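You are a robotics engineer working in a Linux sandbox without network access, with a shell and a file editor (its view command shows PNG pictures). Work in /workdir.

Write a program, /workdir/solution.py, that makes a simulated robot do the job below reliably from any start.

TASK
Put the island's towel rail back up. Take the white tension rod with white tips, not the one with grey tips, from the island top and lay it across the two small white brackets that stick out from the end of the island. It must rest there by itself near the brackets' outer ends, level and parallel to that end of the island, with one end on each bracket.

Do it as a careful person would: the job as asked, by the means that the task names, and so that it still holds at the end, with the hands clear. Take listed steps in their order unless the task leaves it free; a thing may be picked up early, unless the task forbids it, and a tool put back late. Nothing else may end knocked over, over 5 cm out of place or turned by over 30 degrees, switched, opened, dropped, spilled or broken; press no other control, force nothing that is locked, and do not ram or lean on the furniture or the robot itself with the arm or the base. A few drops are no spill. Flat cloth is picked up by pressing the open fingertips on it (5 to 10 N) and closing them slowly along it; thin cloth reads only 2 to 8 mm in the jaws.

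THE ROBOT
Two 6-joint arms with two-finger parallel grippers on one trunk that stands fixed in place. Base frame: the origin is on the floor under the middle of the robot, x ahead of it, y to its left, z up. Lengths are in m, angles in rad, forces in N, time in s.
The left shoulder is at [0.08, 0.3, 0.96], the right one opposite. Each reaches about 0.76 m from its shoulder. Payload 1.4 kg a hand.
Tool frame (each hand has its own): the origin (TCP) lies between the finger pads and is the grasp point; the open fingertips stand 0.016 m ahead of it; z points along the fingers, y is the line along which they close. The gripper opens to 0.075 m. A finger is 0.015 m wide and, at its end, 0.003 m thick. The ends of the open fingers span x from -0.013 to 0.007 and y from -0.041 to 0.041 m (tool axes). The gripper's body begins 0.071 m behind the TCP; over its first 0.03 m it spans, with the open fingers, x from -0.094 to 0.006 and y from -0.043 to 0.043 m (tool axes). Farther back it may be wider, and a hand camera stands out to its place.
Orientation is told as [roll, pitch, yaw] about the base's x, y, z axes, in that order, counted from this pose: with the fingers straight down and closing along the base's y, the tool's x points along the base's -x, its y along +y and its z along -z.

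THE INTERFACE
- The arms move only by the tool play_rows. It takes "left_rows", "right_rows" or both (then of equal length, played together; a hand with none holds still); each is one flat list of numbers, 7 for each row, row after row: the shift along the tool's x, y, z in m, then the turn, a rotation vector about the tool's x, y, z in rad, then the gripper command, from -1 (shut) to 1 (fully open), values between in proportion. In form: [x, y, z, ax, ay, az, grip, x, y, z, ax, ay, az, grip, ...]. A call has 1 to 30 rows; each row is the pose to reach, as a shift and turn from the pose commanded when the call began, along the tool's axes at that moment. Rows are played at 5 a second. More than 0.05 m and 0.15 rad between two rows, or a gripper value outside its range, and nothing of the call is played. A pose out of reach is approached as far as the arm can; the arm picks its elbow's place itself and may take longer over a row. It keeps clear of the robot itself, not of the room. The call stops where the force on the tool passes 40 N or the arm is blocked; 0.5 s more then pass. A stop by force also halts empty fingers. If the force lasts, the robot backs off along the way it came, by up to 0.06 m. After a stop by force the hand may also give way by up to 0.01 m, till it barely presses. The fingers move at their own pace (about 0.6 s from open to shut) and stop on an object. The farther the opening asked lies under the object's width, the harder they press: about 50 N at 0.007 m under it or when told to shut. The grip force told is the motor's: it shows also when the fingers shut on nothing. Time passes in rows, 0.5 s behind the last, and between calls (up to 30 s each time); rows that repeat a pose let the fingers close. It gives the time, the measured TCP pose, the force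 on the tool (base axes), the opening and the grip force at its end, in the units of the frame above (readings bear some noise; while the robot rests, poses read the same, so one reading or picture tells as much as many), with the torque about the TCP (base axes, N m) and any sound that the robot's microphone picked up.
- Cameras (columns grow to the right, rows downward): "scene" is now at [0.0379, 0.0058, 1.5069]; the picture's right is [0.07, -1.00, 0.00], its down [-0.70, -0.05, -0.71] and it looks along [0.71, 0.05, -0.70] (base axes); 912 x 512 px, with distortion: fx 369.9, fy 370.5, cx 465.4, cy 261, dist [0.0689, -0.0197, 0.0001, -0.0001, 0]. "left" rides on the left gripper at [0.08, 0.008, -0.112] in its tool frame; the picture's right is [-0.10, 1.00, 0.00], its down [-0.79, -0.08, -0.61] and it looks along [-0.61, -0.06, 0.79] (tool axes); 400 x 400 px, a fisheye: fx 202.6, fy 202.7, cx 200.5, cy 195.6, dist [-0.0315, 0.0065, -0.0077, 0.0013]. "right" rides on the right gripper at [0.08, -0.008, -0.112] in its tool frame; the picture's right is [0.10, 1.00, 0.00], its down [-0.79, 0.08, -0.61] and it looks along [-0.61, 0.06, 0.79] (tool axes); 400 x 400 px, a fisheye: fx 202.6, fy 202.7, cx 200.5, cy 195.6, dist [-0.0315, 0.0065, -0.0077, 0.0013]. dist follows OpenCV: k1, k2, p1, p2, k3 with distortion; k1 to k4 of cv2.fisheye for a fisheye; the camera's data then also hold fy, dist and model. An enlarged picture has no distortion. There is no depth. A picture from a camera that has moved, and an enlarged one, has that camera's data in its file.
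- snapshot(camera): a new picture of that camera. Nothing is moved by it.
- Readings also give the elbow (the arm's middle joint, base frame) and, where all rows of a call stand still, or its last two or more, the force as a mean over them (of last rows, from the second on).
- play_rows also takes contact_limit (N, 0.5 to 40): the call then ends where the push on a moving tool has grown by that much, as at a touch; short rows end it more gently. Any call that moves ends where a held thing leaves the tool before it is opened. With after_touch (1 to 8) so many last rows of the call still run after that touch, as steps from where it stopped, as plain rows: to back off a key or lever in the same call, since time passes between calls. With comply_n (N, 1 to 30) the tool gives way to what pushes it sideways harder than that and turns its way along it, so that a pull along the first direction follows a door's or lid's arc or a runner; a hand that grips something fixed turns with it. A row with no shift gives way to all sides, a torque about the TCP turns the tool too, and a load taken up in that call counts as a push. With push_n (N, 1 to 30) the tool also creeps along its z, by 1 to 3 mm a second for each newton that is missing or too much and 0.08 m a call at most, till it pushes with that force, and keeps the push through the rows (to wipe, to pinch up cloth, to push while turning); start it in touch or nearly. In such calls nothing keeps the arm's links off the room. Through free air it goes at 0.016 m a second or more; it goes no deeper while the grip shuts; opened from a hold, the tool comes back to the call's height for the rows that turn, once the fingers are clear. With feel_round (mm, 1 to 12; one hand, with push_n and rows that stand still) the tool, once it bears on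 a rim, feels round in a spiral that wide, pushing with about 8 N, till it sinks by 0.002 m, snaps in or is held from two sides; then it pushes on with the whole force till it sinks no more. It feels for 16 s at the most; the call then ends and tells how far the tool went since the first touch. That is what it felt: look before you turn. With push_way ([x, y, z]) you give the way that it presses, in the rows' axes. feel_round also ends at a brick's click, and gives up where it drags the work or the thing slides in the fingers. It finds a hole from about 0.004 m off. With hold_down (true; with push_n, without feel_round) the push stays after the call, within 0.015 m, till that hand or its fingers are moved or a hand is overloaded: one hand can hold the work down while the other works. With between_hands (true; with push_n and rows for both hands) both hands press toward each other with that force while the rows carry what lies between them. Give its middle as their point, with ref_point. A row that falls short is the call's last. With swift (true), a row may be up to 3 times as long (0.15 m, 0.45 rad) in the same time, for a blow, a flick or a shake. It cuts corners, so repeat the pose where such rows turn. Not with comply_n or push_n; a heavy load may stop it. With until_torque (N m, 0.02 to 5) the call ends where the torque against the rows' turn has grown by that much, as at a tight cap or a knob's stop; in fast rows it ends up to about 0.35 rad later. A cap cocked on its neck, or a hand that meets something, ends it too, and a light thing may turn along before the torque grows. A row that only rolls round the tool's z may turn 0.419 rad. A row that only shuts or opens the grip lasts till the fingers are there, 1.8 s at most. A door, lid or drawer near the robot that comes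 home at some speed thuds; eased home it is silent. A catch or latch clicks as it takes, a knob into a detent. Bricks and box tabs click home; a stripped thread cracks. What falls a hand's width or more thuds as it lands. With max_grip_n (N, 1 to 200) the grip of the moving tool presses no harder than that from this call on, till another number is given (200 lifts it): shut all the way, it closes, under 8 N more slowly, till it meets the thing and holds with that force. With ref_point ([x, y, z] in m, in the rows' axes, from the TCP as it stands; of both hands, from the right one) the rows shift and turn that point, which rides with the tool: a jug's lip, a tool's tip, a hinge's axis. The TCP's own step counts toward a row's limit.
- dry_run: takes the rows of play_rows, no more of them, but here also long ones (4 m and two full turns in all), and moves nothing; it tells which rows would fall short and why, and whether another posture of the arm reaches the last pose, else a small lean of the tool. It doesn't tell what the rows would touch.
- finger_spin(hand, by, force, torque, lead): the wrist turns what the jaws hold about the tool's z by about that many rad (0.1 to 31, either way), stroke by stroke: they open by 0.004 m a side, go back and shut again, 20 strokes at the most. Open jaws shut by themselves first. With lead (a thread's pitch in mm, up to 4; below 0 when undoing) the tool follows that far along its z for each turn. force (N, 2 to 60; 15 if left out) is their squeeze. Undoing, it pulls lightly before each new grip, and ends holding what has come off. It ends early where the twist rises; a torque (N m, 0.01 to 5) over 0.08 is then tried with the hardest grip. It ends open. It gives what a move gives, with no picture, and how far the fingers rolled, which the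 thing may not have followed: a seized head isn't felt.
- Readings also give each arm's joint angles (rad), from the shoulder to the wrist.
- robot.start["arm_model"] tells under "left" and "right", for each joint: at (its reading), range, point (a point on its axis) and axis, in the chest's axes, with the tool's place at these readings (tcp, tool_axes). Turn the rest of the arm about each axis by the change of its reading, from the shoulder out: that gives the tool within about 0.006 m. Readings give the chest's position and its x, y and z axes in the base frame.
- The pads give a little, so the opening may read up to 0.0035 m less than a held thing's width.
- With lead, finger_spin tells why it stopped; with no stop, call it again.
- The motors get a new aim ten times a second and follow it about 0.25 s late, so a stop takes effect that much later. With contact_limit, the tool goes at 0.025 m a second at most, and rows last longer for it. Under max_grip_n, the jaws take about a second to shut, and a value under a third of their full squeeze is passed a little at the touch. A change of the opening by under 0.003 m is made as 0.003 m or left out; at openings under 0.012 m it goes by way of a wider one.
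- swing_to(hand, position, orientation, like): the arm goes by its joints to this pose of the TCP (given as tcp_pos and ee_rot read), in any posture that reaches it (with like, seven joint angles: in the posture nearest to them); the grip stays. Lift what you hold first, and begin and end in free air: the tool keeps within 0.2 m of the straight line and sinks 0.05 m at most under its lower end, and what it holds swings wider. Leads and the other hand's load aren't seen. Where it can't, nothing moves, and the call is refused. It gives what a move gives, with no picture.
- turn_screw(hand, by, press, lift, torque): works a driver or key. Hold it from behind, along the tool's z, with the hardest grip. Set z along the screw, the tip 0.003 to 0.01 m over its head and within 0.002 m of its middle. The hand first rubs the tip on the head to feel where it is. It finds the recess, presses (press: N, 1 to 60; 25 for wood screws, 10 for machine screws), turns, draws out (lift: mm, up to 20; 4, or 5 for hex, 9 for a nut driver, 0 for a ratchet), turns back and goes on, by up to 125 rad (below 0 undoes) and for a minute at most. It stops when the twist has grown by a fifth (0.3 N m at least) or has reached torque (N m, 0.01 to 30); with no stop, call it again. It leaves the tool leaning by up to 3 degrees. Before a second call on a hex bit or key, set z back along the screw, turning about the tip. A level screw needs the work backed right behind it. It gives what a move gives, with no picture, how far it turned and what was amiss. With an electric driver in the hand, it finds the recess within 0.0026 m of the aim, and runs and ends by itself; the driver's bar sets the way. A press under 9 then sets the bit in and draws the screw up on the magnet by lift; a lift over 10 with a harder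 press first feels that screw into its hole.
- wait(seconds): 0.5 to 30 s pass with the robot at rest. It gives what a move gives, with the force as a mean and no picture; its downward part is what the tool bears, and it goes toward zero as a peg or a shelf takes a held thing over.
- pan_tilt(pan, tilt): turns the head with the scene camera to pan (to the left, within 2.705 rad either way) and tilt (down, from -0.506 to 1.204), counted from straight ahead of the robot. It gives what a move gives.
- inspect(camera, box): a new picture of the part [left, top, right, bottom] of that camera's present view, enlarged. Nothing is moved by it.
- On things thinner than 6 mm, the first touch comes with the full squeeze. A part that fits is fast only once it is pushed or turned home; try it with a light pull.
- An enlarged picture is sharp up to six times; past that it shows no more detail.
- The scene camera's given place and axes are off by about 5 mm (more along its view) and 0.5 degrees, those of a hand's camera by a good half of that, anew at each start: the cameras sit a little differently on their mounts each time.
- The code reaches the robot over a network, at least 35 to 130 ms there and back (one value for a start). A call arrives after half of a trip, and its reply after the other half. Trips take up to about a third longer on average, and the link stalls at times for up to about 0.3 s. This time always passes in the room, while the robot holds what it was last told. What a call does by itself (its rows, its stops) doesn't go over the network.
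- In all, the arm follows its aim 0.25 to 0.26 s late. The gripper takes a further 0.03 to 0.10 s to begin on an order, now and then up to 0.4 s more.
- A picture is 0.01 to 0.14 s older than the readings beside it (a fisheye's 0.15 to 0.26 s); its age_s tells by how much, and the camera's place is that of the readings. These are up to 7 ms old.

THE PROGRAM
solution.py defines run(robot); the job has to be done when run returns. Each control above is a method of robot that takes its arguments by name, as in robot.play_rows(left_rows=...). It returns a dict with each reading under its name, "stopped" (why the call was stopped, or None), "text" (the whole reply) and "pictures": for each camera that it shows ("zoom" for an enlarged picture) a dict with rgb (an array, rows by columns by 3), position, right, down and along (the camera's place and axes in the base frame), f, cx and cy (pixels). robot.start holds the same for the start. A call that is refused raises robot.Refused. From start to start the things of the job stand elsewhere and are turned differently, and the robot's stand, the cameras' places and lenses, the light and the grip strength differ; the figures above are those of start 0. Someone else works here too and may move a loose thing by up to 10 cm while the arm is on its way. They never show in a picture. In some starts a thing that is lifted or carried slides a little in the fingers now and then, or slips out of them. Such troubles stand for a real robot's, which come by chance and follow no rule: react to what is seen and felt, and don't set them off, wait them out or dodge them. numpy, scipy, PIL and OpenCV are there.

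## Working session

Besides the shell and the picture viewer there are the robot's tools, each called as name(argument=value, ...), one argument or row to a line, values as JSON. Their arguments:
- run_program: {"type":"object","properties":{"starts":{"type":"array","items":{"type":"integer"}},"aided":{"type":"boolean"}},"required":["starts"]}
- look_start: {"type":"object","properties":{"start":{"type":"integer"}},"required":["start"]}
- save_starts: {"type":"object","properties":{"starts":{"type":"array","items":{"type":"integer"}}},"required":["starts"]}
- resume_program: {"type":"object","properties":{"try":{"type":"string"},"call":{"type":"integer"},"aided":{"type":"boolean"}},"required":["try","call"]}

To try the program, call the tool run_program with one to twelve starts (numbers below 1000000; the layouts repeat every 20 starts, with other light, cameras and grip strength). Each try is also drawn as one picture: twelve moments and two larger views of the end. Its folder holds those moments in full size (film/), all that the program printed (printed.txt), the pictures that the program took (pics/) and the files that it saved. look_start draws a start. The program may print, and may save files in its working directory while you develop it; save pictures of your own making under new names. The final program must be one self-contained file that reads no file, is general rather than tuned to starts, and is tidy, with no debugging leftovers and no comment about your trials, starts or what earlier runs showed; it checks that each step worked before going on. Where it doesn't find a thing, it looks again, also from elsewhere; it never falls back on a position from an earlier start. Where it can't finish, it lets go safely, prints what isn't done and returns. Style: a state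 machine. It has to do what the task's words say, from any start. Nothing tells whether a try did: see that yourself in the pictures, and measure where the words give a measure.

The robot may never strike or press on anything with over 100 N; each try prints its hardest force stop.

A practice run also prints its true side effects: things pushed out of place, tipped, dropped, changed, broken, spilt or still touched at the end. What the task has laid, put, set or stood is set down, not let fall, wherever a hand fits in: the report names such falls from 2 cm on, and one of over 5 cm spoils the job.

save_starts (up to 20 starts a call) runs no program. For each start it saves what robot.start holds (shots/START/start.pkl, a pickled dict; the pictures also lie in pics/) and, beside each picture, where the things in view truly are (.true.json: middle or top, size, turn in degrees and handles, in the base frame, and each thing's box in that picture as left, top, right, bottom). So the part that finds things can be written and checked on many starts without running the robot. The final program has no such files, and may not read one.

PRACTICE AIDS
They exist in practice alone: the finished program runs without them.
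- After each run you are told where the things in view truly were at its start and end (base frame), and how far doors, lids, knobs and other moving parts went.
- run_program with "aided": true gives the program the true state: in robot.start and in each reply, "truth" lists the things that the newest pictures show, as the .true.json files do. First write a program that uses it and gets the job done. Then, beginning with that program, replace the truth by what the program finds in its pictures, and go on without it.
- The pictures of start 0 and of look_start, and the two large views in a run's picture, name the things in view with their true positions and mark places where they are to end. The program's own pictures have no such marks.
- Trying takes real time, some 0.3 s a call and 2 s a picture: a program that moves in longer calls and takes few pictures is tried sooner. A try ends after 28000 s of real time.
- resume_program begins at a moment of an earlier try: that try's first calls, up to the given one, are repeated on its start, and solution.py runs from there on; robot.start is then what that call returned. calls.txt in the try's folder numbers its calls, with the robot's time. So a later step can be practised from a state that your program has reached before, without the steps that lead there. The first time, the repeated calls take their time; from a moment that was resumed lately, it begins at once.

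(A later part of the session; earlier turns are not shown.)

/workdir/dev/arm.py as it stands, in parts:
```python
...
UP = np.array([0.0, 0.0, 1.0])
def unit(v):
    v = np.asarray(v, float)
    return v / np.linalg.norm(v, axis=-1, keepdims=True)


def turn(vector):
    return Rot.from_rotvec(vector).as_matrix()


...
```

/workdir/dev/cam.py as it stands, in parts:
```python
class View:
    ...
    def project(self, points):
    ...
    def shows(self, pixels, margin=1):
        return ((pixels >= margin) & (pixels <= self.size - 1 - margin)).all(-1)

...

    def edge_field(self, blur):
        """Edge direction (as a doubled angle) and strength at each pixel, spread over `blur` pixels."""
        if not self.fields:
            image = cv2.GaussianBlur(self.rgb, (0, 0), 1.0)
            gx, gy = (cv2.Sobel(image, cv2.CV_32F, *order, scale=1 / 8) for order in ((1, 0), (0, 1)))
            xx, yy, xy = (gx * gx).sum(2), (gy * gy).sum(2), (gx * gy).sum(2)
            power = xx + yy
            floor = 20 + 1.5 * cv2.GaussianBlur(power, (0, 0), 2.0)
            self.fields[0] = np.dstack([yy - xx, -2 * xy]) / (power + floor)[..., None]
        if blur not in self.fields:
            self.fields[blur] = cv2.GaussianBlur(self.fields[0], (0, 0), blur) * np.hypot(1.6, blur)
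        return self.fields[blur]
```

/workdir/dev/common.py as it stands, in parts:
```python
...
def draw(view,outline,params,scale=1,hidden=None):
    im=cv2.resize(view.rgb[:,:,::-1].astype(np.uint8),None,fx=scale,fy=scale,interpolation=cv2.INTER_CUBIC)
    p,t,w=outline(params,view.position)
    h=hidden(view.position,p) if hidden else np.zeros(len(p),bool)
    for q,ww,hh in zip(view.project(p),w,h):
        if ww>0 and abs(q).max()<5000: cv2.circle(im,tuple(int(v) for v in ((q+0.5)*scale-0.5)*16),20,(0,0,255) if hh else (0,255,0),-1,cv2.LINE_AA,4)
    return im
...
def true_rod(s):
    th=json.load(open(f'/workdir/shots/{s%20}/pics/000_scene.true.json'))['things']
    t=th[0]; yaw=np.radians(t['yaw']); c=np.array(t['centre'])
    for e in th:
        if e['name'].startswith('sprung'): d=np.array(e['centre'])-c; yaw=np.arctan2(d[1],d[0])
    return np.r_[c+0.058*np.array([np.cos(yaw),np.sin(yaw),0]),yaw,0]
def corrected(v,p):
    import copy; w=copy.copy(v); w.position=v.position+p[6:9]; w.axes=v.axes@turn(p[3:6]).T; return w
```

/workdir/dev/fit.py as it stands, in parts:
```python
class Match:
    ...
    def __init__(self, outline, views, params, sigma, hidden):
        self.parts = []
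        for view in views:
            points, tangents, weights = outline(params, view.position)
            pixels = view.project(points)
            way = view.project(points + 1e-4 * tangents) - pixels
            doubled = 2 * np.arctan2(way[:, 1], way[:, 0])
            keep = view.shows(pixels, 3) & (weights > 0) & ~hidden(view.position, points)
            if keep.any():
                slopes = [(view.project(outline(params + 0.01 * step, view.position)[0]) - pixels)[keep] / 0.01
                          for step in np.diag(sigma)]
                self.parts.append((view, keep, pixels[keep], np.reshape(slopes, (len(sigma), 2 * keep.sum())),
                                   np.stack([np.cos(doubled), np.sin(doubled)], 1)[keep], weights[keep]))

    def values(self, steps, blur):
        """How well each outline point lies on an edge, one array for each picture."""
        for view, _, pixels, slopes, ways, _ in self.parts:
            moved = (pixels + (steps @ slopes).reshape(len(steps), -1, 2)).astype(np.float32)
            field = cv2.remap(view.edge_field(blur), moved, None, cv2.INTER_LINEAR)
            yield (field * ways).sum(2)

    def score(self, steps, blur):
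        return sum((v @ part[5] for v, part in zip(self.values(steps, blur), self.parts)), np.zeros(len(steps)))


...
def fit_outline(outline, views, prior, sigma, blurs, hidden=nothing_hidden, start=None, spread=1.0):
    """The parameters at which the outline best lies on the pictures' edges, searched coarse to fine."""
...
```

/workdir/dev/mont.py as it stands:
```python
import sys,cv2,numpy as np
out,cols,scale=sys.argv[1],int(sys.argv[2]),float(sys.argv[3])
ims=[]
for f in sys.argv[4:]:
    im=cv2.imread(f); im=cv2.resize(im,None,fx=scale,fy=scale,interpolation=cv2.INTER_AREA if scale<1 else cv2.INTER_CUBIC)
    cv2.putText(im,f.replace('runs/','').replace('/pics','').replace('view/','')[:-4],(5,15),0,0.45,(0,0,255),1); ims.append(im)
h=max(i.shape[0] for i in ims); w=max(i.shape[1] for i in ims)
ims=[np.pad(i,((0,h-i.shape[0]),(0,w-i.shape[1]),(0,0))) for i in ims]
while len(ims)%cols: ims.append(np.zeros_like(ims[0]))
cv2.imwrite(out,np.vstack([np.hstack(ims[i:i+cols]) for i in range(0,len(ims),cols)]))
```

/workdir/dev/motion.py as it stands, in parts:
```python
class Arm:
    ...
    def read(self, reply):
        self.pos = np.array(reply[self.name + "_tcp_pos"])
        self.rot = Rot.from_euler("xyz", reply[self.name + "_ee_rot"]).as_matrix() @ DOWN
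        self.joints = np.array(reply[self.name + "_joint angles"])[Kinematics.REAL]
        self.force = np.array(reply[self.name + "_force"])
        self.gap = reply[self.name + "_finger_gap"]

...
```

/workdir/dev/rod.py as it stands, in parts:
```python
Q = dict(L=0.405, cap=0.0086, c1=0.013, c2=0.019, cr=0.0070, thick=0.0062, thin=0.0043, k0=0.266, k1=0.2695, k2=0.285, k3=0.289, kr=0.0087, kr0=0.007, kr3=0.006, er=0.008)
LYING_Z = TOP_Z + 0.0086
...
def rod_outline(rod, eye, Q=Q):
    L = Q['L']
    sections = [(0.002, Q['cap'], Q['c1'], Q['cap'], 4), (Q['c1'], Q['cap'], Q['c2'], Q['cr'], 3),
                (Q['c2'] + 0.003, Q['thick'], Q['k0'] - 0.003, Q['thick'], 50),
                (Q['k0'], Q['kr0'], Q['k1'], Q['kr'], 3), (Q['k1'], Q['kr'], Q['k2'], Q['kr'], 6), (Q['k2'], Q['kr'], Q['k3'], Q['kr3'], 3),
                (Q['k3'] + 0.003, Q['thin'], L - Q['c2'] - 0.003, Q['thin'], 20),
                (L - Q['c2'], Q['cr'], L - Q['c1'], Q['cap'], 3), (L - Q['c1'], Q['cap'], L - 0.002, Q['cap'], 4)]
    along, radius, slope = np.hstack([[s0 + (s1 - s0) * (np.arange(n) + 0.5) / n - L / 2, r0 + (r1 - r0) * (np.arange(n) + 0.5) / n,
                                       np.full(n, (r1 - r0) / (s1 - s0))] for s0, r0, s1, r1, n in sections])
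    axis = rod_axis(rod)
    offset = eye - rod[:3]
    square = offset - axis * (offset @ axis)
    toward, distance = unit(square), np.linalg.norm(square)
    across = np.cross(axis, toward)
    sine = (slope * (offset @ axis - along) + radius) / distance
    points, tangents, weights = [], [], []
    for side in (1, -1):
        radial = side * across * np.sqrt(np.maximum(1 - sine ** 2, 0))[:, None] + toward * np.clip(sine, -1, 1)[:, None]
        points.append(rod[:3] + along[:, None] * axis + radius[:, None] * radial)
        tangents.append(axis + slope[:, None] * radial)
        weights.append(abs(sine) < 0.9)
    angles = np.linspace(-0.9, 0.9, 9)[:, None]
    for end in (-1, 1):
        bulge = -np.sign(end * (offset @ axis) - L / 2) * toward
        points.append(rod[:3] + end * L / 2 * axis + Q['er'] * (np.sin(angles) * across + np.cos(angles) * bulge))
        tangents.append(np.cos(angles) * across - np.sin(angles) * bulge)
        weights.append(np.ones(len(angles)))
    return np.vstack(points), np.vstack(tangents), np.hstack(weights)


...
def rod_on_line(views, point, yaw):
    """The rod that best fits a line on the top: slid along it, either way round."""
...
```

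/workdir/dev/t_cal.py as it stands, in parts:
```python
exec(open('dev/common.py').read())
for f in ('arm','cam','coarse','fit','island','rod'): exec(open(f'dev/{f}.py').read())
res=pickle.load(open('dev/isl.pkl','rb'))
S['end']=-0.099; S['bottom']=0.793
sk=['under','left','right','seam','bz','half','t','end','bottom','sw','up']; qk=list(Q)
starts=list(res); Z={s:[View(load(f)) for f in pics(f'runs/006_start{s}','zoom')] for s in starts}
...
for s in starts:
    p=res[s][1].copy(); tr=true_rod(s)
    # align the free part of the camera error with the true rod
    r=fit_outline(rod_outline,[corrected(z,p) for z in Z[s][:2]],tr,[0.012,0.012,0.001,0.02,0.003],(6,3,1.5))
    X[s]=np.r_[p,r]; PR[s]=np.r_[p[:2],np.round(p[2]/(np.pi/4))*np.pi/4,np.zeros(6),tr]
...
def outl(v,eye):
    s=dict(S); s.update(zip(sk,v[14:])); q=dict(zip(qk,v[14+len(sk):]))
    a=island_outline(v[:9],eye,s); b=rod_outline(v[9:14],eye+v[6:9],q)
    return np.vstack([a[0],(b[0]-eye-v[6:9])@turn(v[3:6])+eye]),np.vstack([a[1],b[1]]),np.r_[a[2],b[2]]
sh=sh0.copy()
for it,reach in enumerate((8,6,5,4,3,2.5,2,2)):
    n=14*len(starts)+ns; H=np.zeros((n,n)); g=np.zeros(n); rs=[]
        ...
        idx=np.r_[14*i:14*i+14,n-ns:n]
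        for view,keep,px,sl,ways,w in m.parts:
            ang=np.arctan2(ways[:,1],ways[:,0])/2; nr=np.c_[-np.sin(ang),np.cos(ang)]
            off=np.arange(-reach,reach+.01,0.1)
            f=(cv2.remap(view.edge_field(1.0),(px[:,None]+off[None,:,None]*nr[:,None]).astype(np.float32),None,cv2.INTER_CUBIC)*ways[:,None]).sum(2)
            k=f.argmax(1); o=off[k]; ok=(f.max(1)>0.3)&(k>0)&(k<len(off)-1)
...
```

View /workdir/view/a.png

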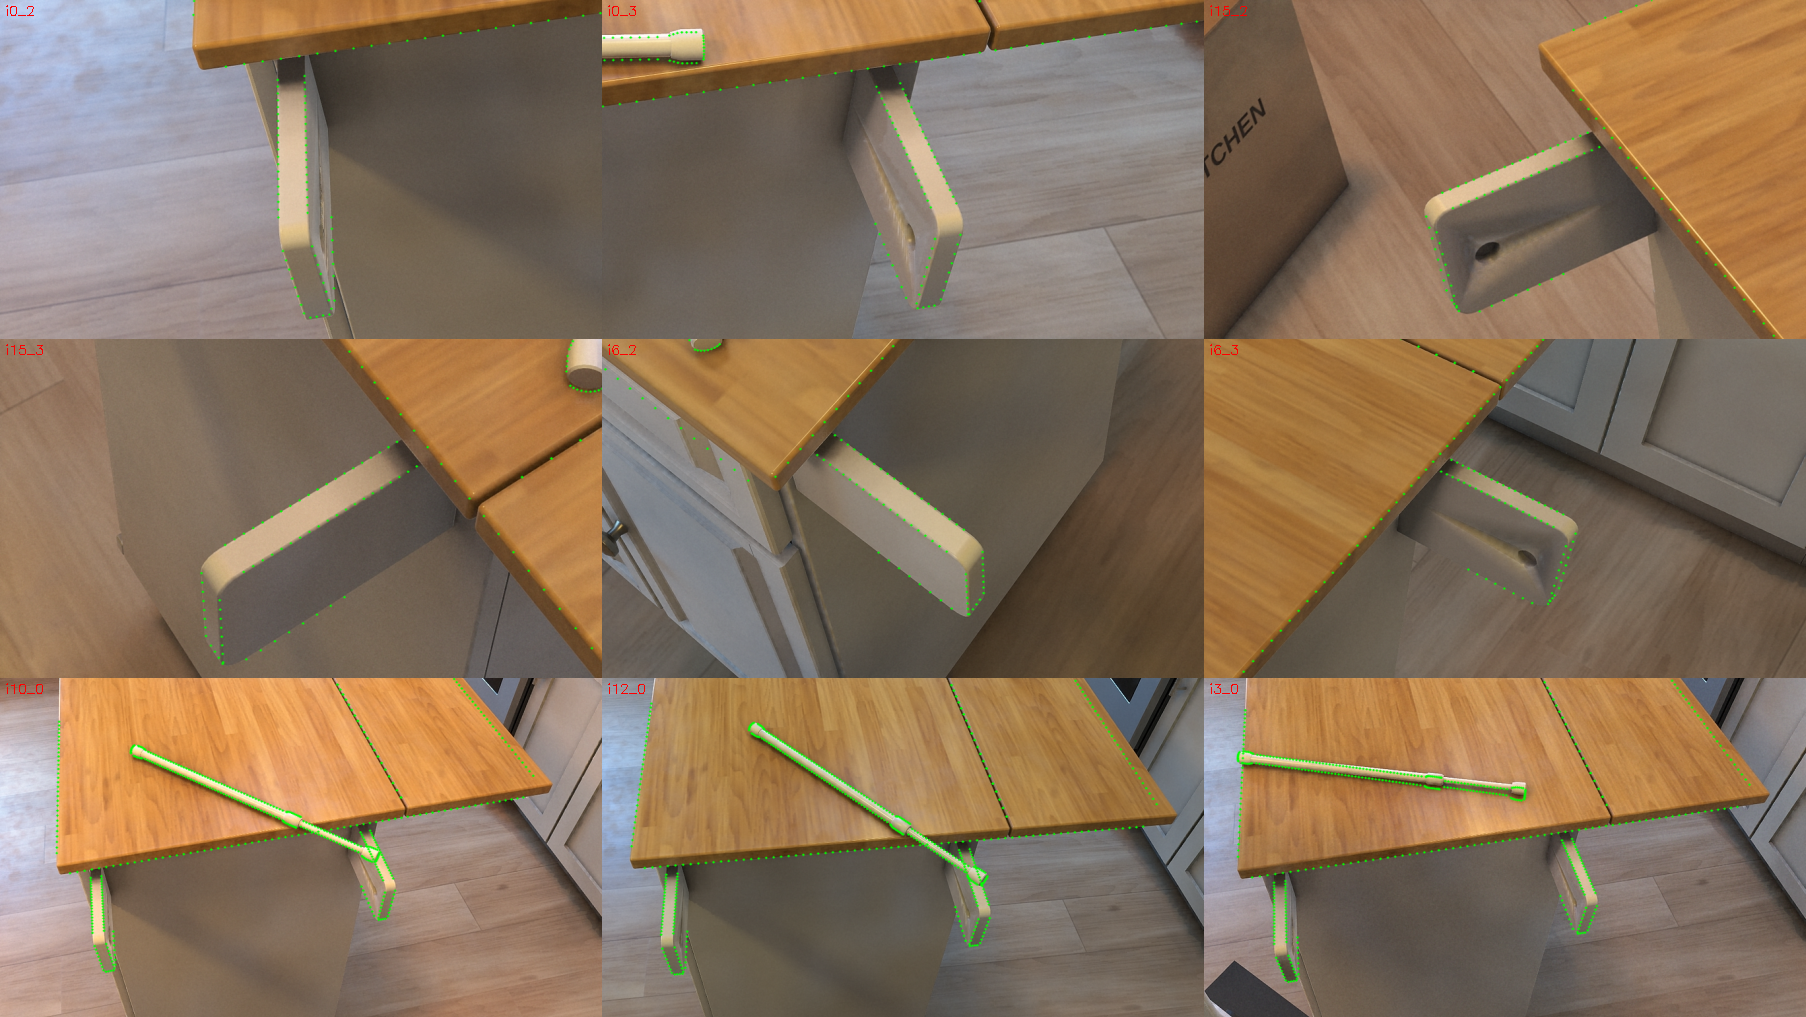

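```bash
cd /workdir; python3 - <<'EOF'
s=open('dev/t_cal.py').read()
s=s.replace("S['end']=-0.099; S['bottom']=0.793","S.update(end=-0.099,bottom=0.792,half=0.194,t=0.0072,bz=0.876,left=0.2358,seam=-0.247,right=-0.464); Q.update(L=0.403,cap=0.0084,thick=0.0061,thin=0.0041)")
s=s.replace("    p=res[s][1].copy(); tr=true_rod(s)\n","""    p=res[s][0].copy(); tr=true_rod(s); p[2]=np.round(p[2]/(np.pi/4))*np.pi/4; pri=p
    sg=np.array(ISLAND_SIGMA); sg[2]=0.001
    p=fit_outline(island_outline,Z[s][:1],pri,sg,(6,3,1.5)); p=fit_outline(island_outline,Z[s],pri,sg,(3,1.5,1),start=p,spread=0.2)
""")
s=s.replace("r=fit_outline(rod_outline,[corrected(z,p) for z in Z[s][:2]],tr,[0.012,0.012,0.001,0.02,0.003],(6,3,1.5))","r=rod_on_line([corrected(z,p) for z in Z[s][:2]],tr[:3],tr[3])[1]; print(s,r-tr)")
s=s.replace("(8,6,5,4,3,2.5,2,2)","(3,3,3,3,3,2.5,2,2)")
open('dev/t_cal.py','w').write(s)
EOF
python3 dev/t_cal.py;  python3 dev/mont.py view/a.png 3 0.66 view/i{0,15,6}_{2,3}.png view/i{10,5,3}_0.png
```

```text
0 [0.0047 0.0012 0.0023 0.0028 0.0001]
3 [-0.0045  0.0006 -0.0016 -0.0038  0.0007]
5 [-0.0078  0.0039 -0.0006  0.0046 -0.0028]
6 [ 0.0024  0.0017  0.0014 -0.0054  0.0081]
10 [ 0.0045 -0.0022  0.0006 -0.0001 -0.0058]
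12 [ 0.0078 -0.0015  0.0007 -0.0033 -0.0069]
14 [ 0.0056  0.0025 -0.0005 -0.0103  0.0011]
15 [ 0.0045  0.0205 -0.0006  0.0088 -0.0015]
16 [-0.0013  0.0003  0.0013 -0.0057  0.0023]
18 [-0.001  -0.0074  0.0012 -0.0092  0.005 ]
0 9195 0.8117554819712407
1 9283 0.7227502764701432
2 9306 0.7092103721955807
3 9354 0.7177641768527767
4 9419 0.7115677104651039
5 9460 0.6149886964779739
6 9488 0.535403086668087
7 9539 0.5264468291499769
{'under': 0.9142, 'left': 0.2362, 'right': -0.465, 'seam': -0.2446, 'bz': 0.8761, 'half': 0.1931, 't': 0.0072, 'end': -0.0961, 'bottom': 0.7919, 'sw': 0.0018, 'up': 0.9186, 'L': 0.4019, 'cap': 0.0084, 'c1': 0.0123, 'c2': 0.0189, 'cr': 0.0064, 'thick': 0.0061, 'thin': 0.0041, 'k0': 0.2664, 'k1': 0.2695, 'k2': 0.2862, 'k3': 0.2893, 'kr': 0.008, 'kr0': 0.0063, 'kr3': 0.0072, 'er': 0.0081}
[0.0003 0.0003 0.0007 0.0003 0.0002 0.0003 0.     0.0002 0.0003 0.     0.0003 0.0006 0.     0.0004 0.001  0.0003 0.     0.     0.0009 0.0005 0.0007 0.001  0.0001 0.0005 0.0003 0.0003]
0 [ 0.5591 -0.1071 -0.0002  0.0023  0.0018  0.0016 -0.0054 -0.0031 -0.0102] [ 0.0001  0.      0.      0.0015 -0.001 ]
   goal [-0.0781 -0.0019  0.    ]
3 [ 0.4087  0.3186  0.7854  0.01   -0.0026 -0.0039  0.0059 -0.005   0.003 ] [-0.0001  0.0001 -0.0001 -0.0022 -0.0007]
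   goal [-0.083   0.0043  0.    ]
5 [ 0.5306  0.2365 -0.7855  0.0005 -0.0022 -0.004   0.0079  0.0008 -0.0057] [-0.0001 -0.     -0.0001  0.0035 -0.0038]
6 [ 0.4715 -0.1073  0.7856  0.0001 -0.0034  0.0008  0.0007 -0.0022 -0.0051] [-0.      0.     -0.     -0.0042  0.0021]
10 [ 0.5439 -0.1098 -0.0001  0.0155 -0.0033 -0.0021 -0.006  -0.0043  0.0071] [ 0.0001  0.      0.0002 -0.0005 -0.0038]
12 [ 0.5069 -0.0601  0.0001 -0.006  -0.0076  0.0019 -0.0086 -0.0004 -0.0031] [ 0.0001  0.      0.0003 -0.0022 -0.0041]
14 [ 0.4345  0.3525  0.7853  0.0056 -0.001   0.0085 -0.0017 -0.0096 -0.0053] [ 0.      0.0001  0.     -0.0044 -0.0023]
15 [ 0.533   0.1653 -0.786   0.0092 -0.0058  0.0025 -0.0058 -0.0124  0.0057] [ 0.0001  0.0001 -0.0001  0.0042 -0.0035]
   goal [-0.079  -0.0031  0.    ]
16 [ 0.4572 -0.0562  0.0001  0.0019 -0.0058  0.0027 -0.0008 -0.0042 -0.0024] [ 0.      0.     -0.0001 -0.0043  0.0018]
18 [ 0.4599 -0.0603  0.      0.005  -0.0072  0.0049 -0.0014  0.0008 -0.0074] [ 0.     -0.      0.0001 -0.0012 -0.0006]
```

View /workdir/view/a.png

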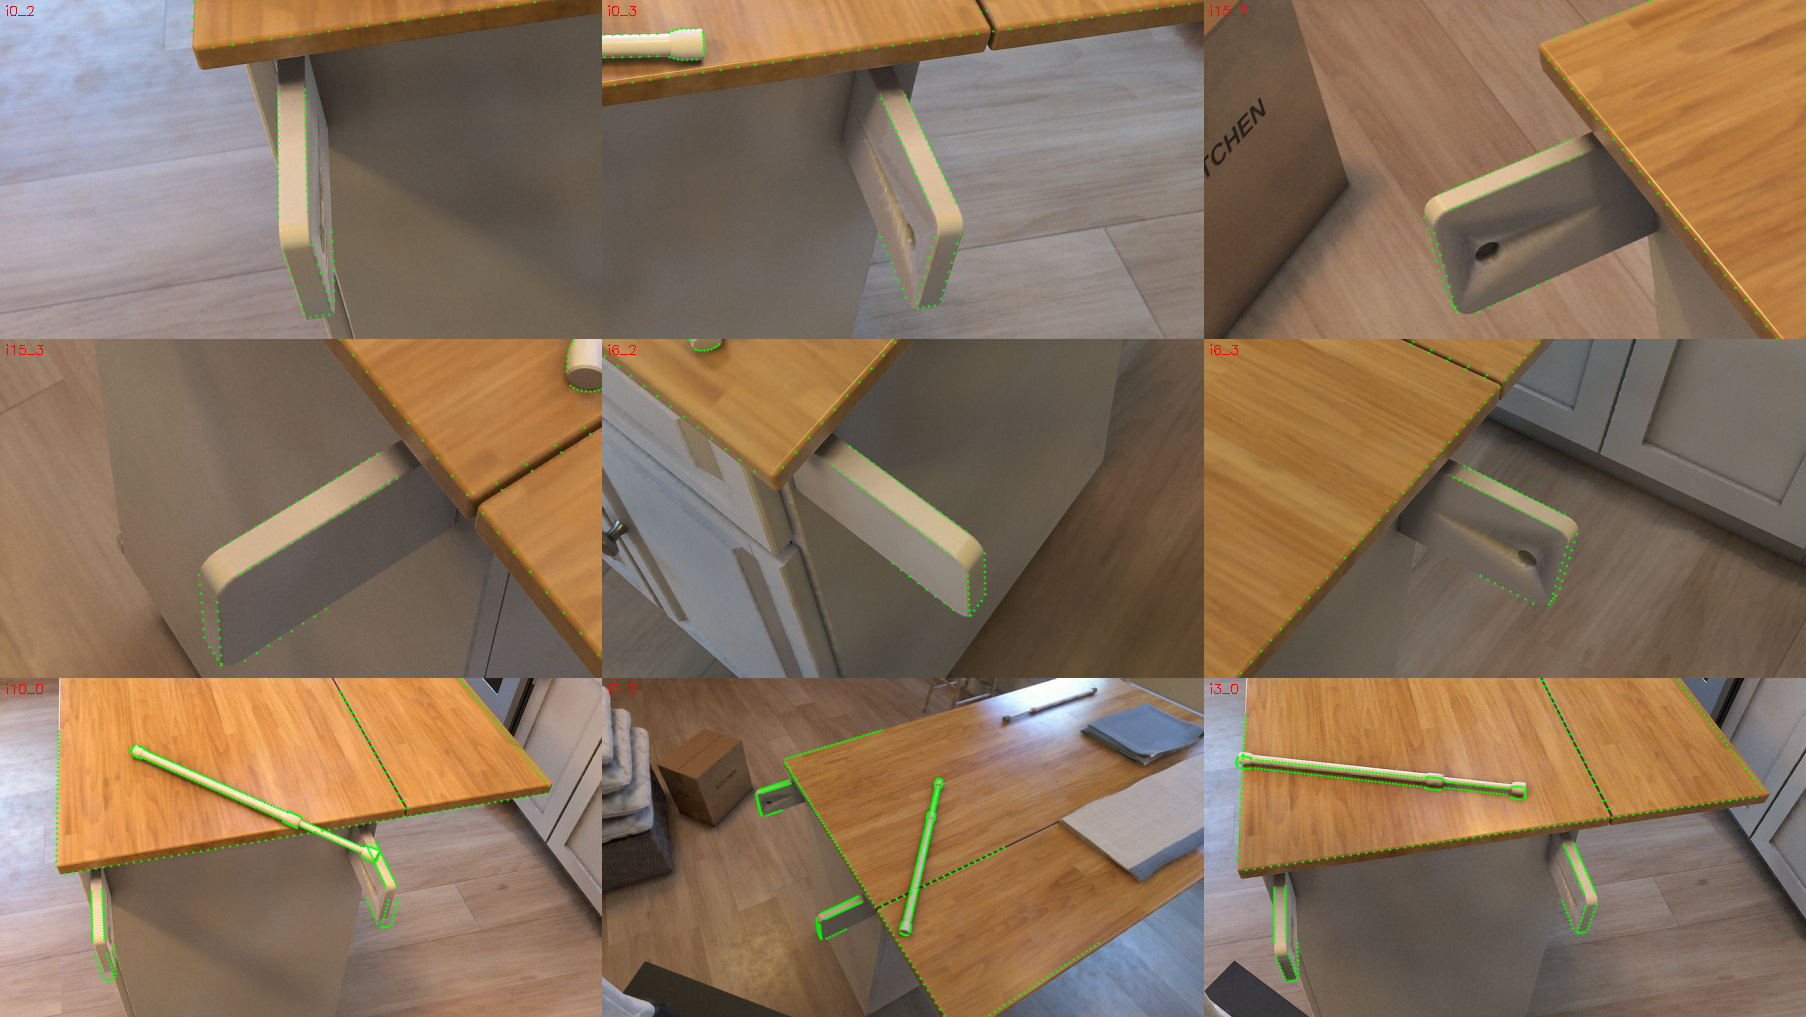

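```bash
cd /workdir; python3 - <<'EOF'
s=open('dev/cam.py').read()
i=s.index("    def edge_field")
s=s[:i]+'''    def edge_field(self, blur):
        """Edges spread over `blur` pixels: doubled direction, brightness slope and warmth slope, each saturating."""
        if not self.fields:
            image = cv2.GaussianBlur(self.rgb, (0, 0), 1.0)
            gx, gy = (cv2.Sobel(image, cv2.CV_32F, *order, scale=1 / 8) for order in ((1, 0), (0, 1)))
            xx, yy, xy = (gx * gx).sum(2), (gy * gy).sum(2), (gx * gy).sum(2)
            scale = (xx + yy + 20 + 1.5 * cv2.GaussianBlur(xx + yy, (0, 0), 2.0))[..., None]
            slopes = np.dstack([g @ np.float32(mix) for mix in ([0.58, 0.58, 0.58], [0.71, 0, -0.71]) for g in (gx, gy)])
            self.fields[0] = np.dstack([np.dstack([yy - xx, -2 * xy]) / scale, 0.6 * slopes / np.sqrt(scale)])
        if blur not in self.fields:
            self.fields[blur] = cv2.GaussianBlur(self.fields[0], (0, 0), blur) * np.float32(np.hypot(1.6, blur))
        return self.fields[blur]
'''
open('dev/cam.py','w').write(s)
s=open('dev/fit.py').read()
s='''# What an outline expects on its inner side (to the left of its tangent): any change, brighter, warmer.
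NO_EDGE, ANY_EDGE, BRIGHT_EDGE, WOOD_EDGE = (0, 0, 0), (1, 0, 0), (0.4, 0.7, 0), (0.4, 0, 0.8)


'''+s
s=s.replace("points, tangents, weights = outline(params, view.position)","points, tangents, kinds = outline(params, view.position)")
s=s.replace('''            way = view.project(points + 1e-4 * tangents) - pixels
            doubled = 2 * np.arctan2(way[:, 1], way[:, 0])
            keep = view.shows(pixels, 3) & (weights > 0) & ~hidden(view.position, points)
''','''            tx, ty = unit(view.project(points + 1e-4 * tangents) - pixels).T
            wanted = np.stack([tx * tx - ty * ty, 2 * tx * ty, ty, -tx, ty, -tx], 1) * np.repeat(kinds, 2, 1)
            keep = view.shows(pixels, 3) & kinds.any(1) & ~hidden(view.position, points)
''')
s=s.replace("np.stack([np.cos(doubled), np.sin(doubled)], 1)[keep], weights[keep]))","wanted[keep].astype(np.float32)))")
s=s.replace("for view, _, pixels, slopes, ways, _ in self.parts:","for view, _, pixels, slopes, wanted in self.parts:").replace("yield (field * ways).sum(2)",'yield np.einsum("tpc,pc->tp", field, wanted)')
s=s.replace("sum((v @ part[5] for v, part in zip(self.values(steps, blur), self.parts)), np.zeros(len(steps)))","sum((v.sum(1) for v in self.values(steps, blur)), np.zeros(len(steps)))")
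open('dev/fit.py','w').write(s)
s=open('dev/rod.py').read()
s=s.replace("points, tangents, weights = [], [], []","points, tangents, seen = [], [], []").replace("tangents.append(axis + slope[:, None] * radial)","tangents.append(side * (axis + slope[:, None] * radial))")
s=s.replace("weights.append(","seen.append(").replace("tangents.append(np.cos(angles) * across - np.sin(angles) * bulge)","tangents.append(-end * (np.cos(angles) * across - np.sin(angles) * bulge))").replace("np.hstack(weights)","np.outer(np.hstack(seen), BRIGHT_EDGE)")
s=s.replace("Q = dict(L=0.405, cap=0.0086, c1=0.013, c2=0.019, cr=0.0070, thick=0.0062, thin=0.0043, k0=0.266, k1=0.2695, k2=0.285, k3=0.289, kr=0.0087, kr0=0.007, kr3=0.006, er=0.008)","Q = dict(L=0.403, cap=0.0084, c1=0.0123, c2=0.019, cr=0.0068, thick=0.0061, thin=0.0041, k0=0.266, k1=0.2695, k2=0.285, k3=0.289, kr=0.0084, kr0=0.0068, kr3=0.006, er=0.008)")
open('dev/rod.py','w').write(s)
s=open('dev/common.py').read()
s=s.replace("if ww>0 and","if ww.any() and")
open('dev/common.py','w').write(s)
s=open('dev/t_cal.py').read()
s=s.replace("S.update(end=-0.099,bottom=0.792,half=0.194,t=0.0072,bz=0.876,left=0.2358,seam=-0.247,right=-0.464); Q.update(L=0.403,cap=0.0084,thick=0.0061,thin=0.0041)","")
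s=s.replace("'sw','up']","'sw','fup','up']").replace("np.r_[a[2],b[2]]","np.vstack([a[2],b[2]])").replace("for view,keep,px,sl,ways,w in m.parts:","for view,keep,px,sl,ways in m.parts:").replace("*ways[:,None]).sum(2)","*ways[:,None]).sum(2)").replace("cv2.remap(view.edge_field(1.0),(px[:,None]+off[None,:,None]*nr[:,None]).astype(np.float32),None,cv2.INTER_CUBIC)","np.dstack([cv2.remap(np.ascontiguousarray(view.edge_field(1.0)[...,c:c+3]),(px[:,None]+off[None,:,None]*nr[:,None]).astype(np.float32),None,cv2.INTER_CUBIC) for c in (0,3)])")
s=s.replace("(3,3,3,3,3,2.5,2,2)","(4,4,4,4,3,3,2.5,2,2)")
open('dev/t_cal.py','w').write(s)
EOF
cat > dev/island.py <<'EOF'
S = dict(under=0.901, left=0.236, right=-0.465, seam=-0.2455, bz=0.876, half=0.1932, t=0.0072, end=-0.098, bottom=0.792, sw=0.0018, up=0.919, fup=0.9175)


def island_outline(params, eye, S=S):
    """Edges of the top's end and of the brackets. params: place and heading, then the camera's turn and shift."""
    origin, rot = np.array([params[0], params[1], 0]), turn(UP * params[2])
    side = ((eye - origin) @ rot)[1]
    lines = [([0, S['left'] - 0.01, S['under']], [0, S['right'] + 0.01, S['under']], 60, WOOD_EDGE),
             ([0, S['left'] - 0.01, S['fup']], [0, S['right'] + 0.01, S['fup']], 30, BRIGHT_EDGE)]
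    for y, sign in ((S['left'], 1), (S['right'], -1)):
        z = S['under'] if sign * (side - y) > 0 else S['up']
        lines.append(([0.155 + 0.145 * sign, y, z], [0.155 - 0.145 * sign, y, z], 30, WOOD_EDGE))
        y = S['seam'] - sign * S['sw']
        lines.append(([0.155 + 0.145 * sign, y, S['up']], [0.155 - 0.145 * sign, y, S['up']], 15, BRIGHT_EDGE))
    for middle in (S['half'], -S['half']):
        for sign in (1, -1):
            y = middle + sign * S['t']
            lines.append(([-0.045 + 0.04 * sign, y, S['bz']], [-0.045 - 0.04 * sign, y, S['bz']], 24, BRIGHT_EDGE))
            lines.append(([S['end'], y, S['bz'] - 0.012], [S['end'], y, S['bottom'] + 0.012], 10, ANY_EDGE))
            lines.append(([S['end'] + 0.012, y, S['bottom']], [-0.04, y, S['bottom']], 8, ANY_EDGE if sign * (side - y) > 0.08 else NO_EDGE))
        lines.append(([S['end'] + 0.001, middle - 0.005, S['bottom'] + 0.005], [S['end'] + 0.001, middle + 0.005, S['bottom'] + 0.005], 4, ANY_EDGE))
    points = np.vstack([np.linspace(a, b, n) for a, b, n, _ in lines]) @ rot.T + origin
    tangents = np.vstack([np.tile(unit(np.subtract(b, a)), (n, 1)) for a, b, n, _ in lines]) @ rot.T
    kinds = np.vstack([np.tile(kind, (n, 1)) for _, _, n, kind in lines])
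    return (points - eye - params[6:9]) @ turn(params[3:6]) + eye, tangents, kinds


ISLAND_SIGMA = [0.012, 0.012, 0.02, 0.008, 0.008, 0.008, 0.005, 0.005, 0.005]
EOF
python3 dev/t_cal.py | tail -19;  python3 dev/mont.py view/a.png 3 0.66 view/i{0,15,6}_{2,3}.png view/i{10,5,3}_0.png
```

```text
5 11197 0.5518137350712508
6 11164 0.500346157112012
7 11127 0.4674924848420729
8 11121 0.467907461870801
{'under': 0.9005, 'left': 0.2359, 'right': -0.4715, 'seam': -0.245, 'bz': 0.8749, 'half': 0.1936, 't': 0.0072, 'end': -0.0945, 'bottom': 0.7906, 'sw': 0.002, 'fup': 0.9167, 'up': 0.9197, 'L': 0.4004, 'cap': 0.0083, 'c1': 0.0113, 'c2': 0.0188, 'cr': 0.0061, 'thick': 0.006, 'thin': 0.0041, 'k0': 0.2663, 'k1': 0.2702, 'k2': 0.2854, 'k3': 0.2892, 'kr': 0.0079, 'kr0': 0.0061, 'kr3': 0.0074, 'er': 0.0079}
[0.0009 0.0005 0.0009 0.0005 0.0009 0.0004 0.     0.0002 0.0011 0.0001 0.0009 0.0009 0.0006 0.     0.0005 0.001  0.0003 0.     0.     0.0009 0.0005 0.0008 0.001  0.0001 0.0005 0.0002 0.0004]
0 [ 0.557  -0.1068 -0.0001  0.0001  0.0082 -0.0004 -0.0015 -0.0001 -0.0069] [ 0.      0.     -0.0001  0.0016 -0.0013]
   goal [-0.076  -0.0022  0.    ]
3 [ 0.3999  0.3138  0.7854  0.0036  0.0016 -0.0057  0.     -0.0038  0.0065] [-0.      0.      0.0001  0.0011 -0.0009]
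   goal [-0.0733  0.0014  0.    ]
5 [ 0.53    0.2379 -0.7856 -0.0006 -0.0064 -0.0035  0.0052  0.0012 -0.0078] [-0.0001 -0.     -0.      0.0039 -0.0003]
6 [ 0.4726 -0.1095  0.7854 -0.0031  0.0002  0.0033  0.0037 -0.0017 -0.0031] [-0.      0.     -0.0001 -0.0019  0.0015]
10 [ 0.5545 -0.1111 -0.      0.0148  0.0001 -0.0028 -0.0054 -0.0046  0.0091] [ 0.0001  0.     -0.     -0.0011 -0.0012]
12 [ 0.5032 -0.0613  0.0001 -0.0065 -0.004   0.0015 -0.0085 -0.0009 -0.001 ] [ 0.0001  0.     -0.0001 -0.0035 -0.0002]
14 [ 0.4331  0.3503  0.7853 -0.0001  0.0022  0.0068 -0.0007 -0.0061 -0.002 ] [ 0.      0.0001  0.     -0.002  -0.0013]
15 [ 0.5298  0.1674 -0.7858  0.0023 -0.0078  0.0017 -0.0121 -0.0077  0.0087] [ 0.0001  0.0001  0.      0.0034 -0.0009]
   goal [-0.0752 -0.0023  0.    ]
16 [ 0.4563 -0.0561  0.      0.0013 -0.0016  0.0022  0.0023 -0.0034 -0.0002] [-0.      0.     -0.     -0.0018  0.0017]
18 [ 0.4591 -0.0607  0.0001  0.0041 -0.0032  0.0045  0.0017  0.0013 -0.0054] [-0.     -0.      0.0001 -0.0027 -0.0016]
```

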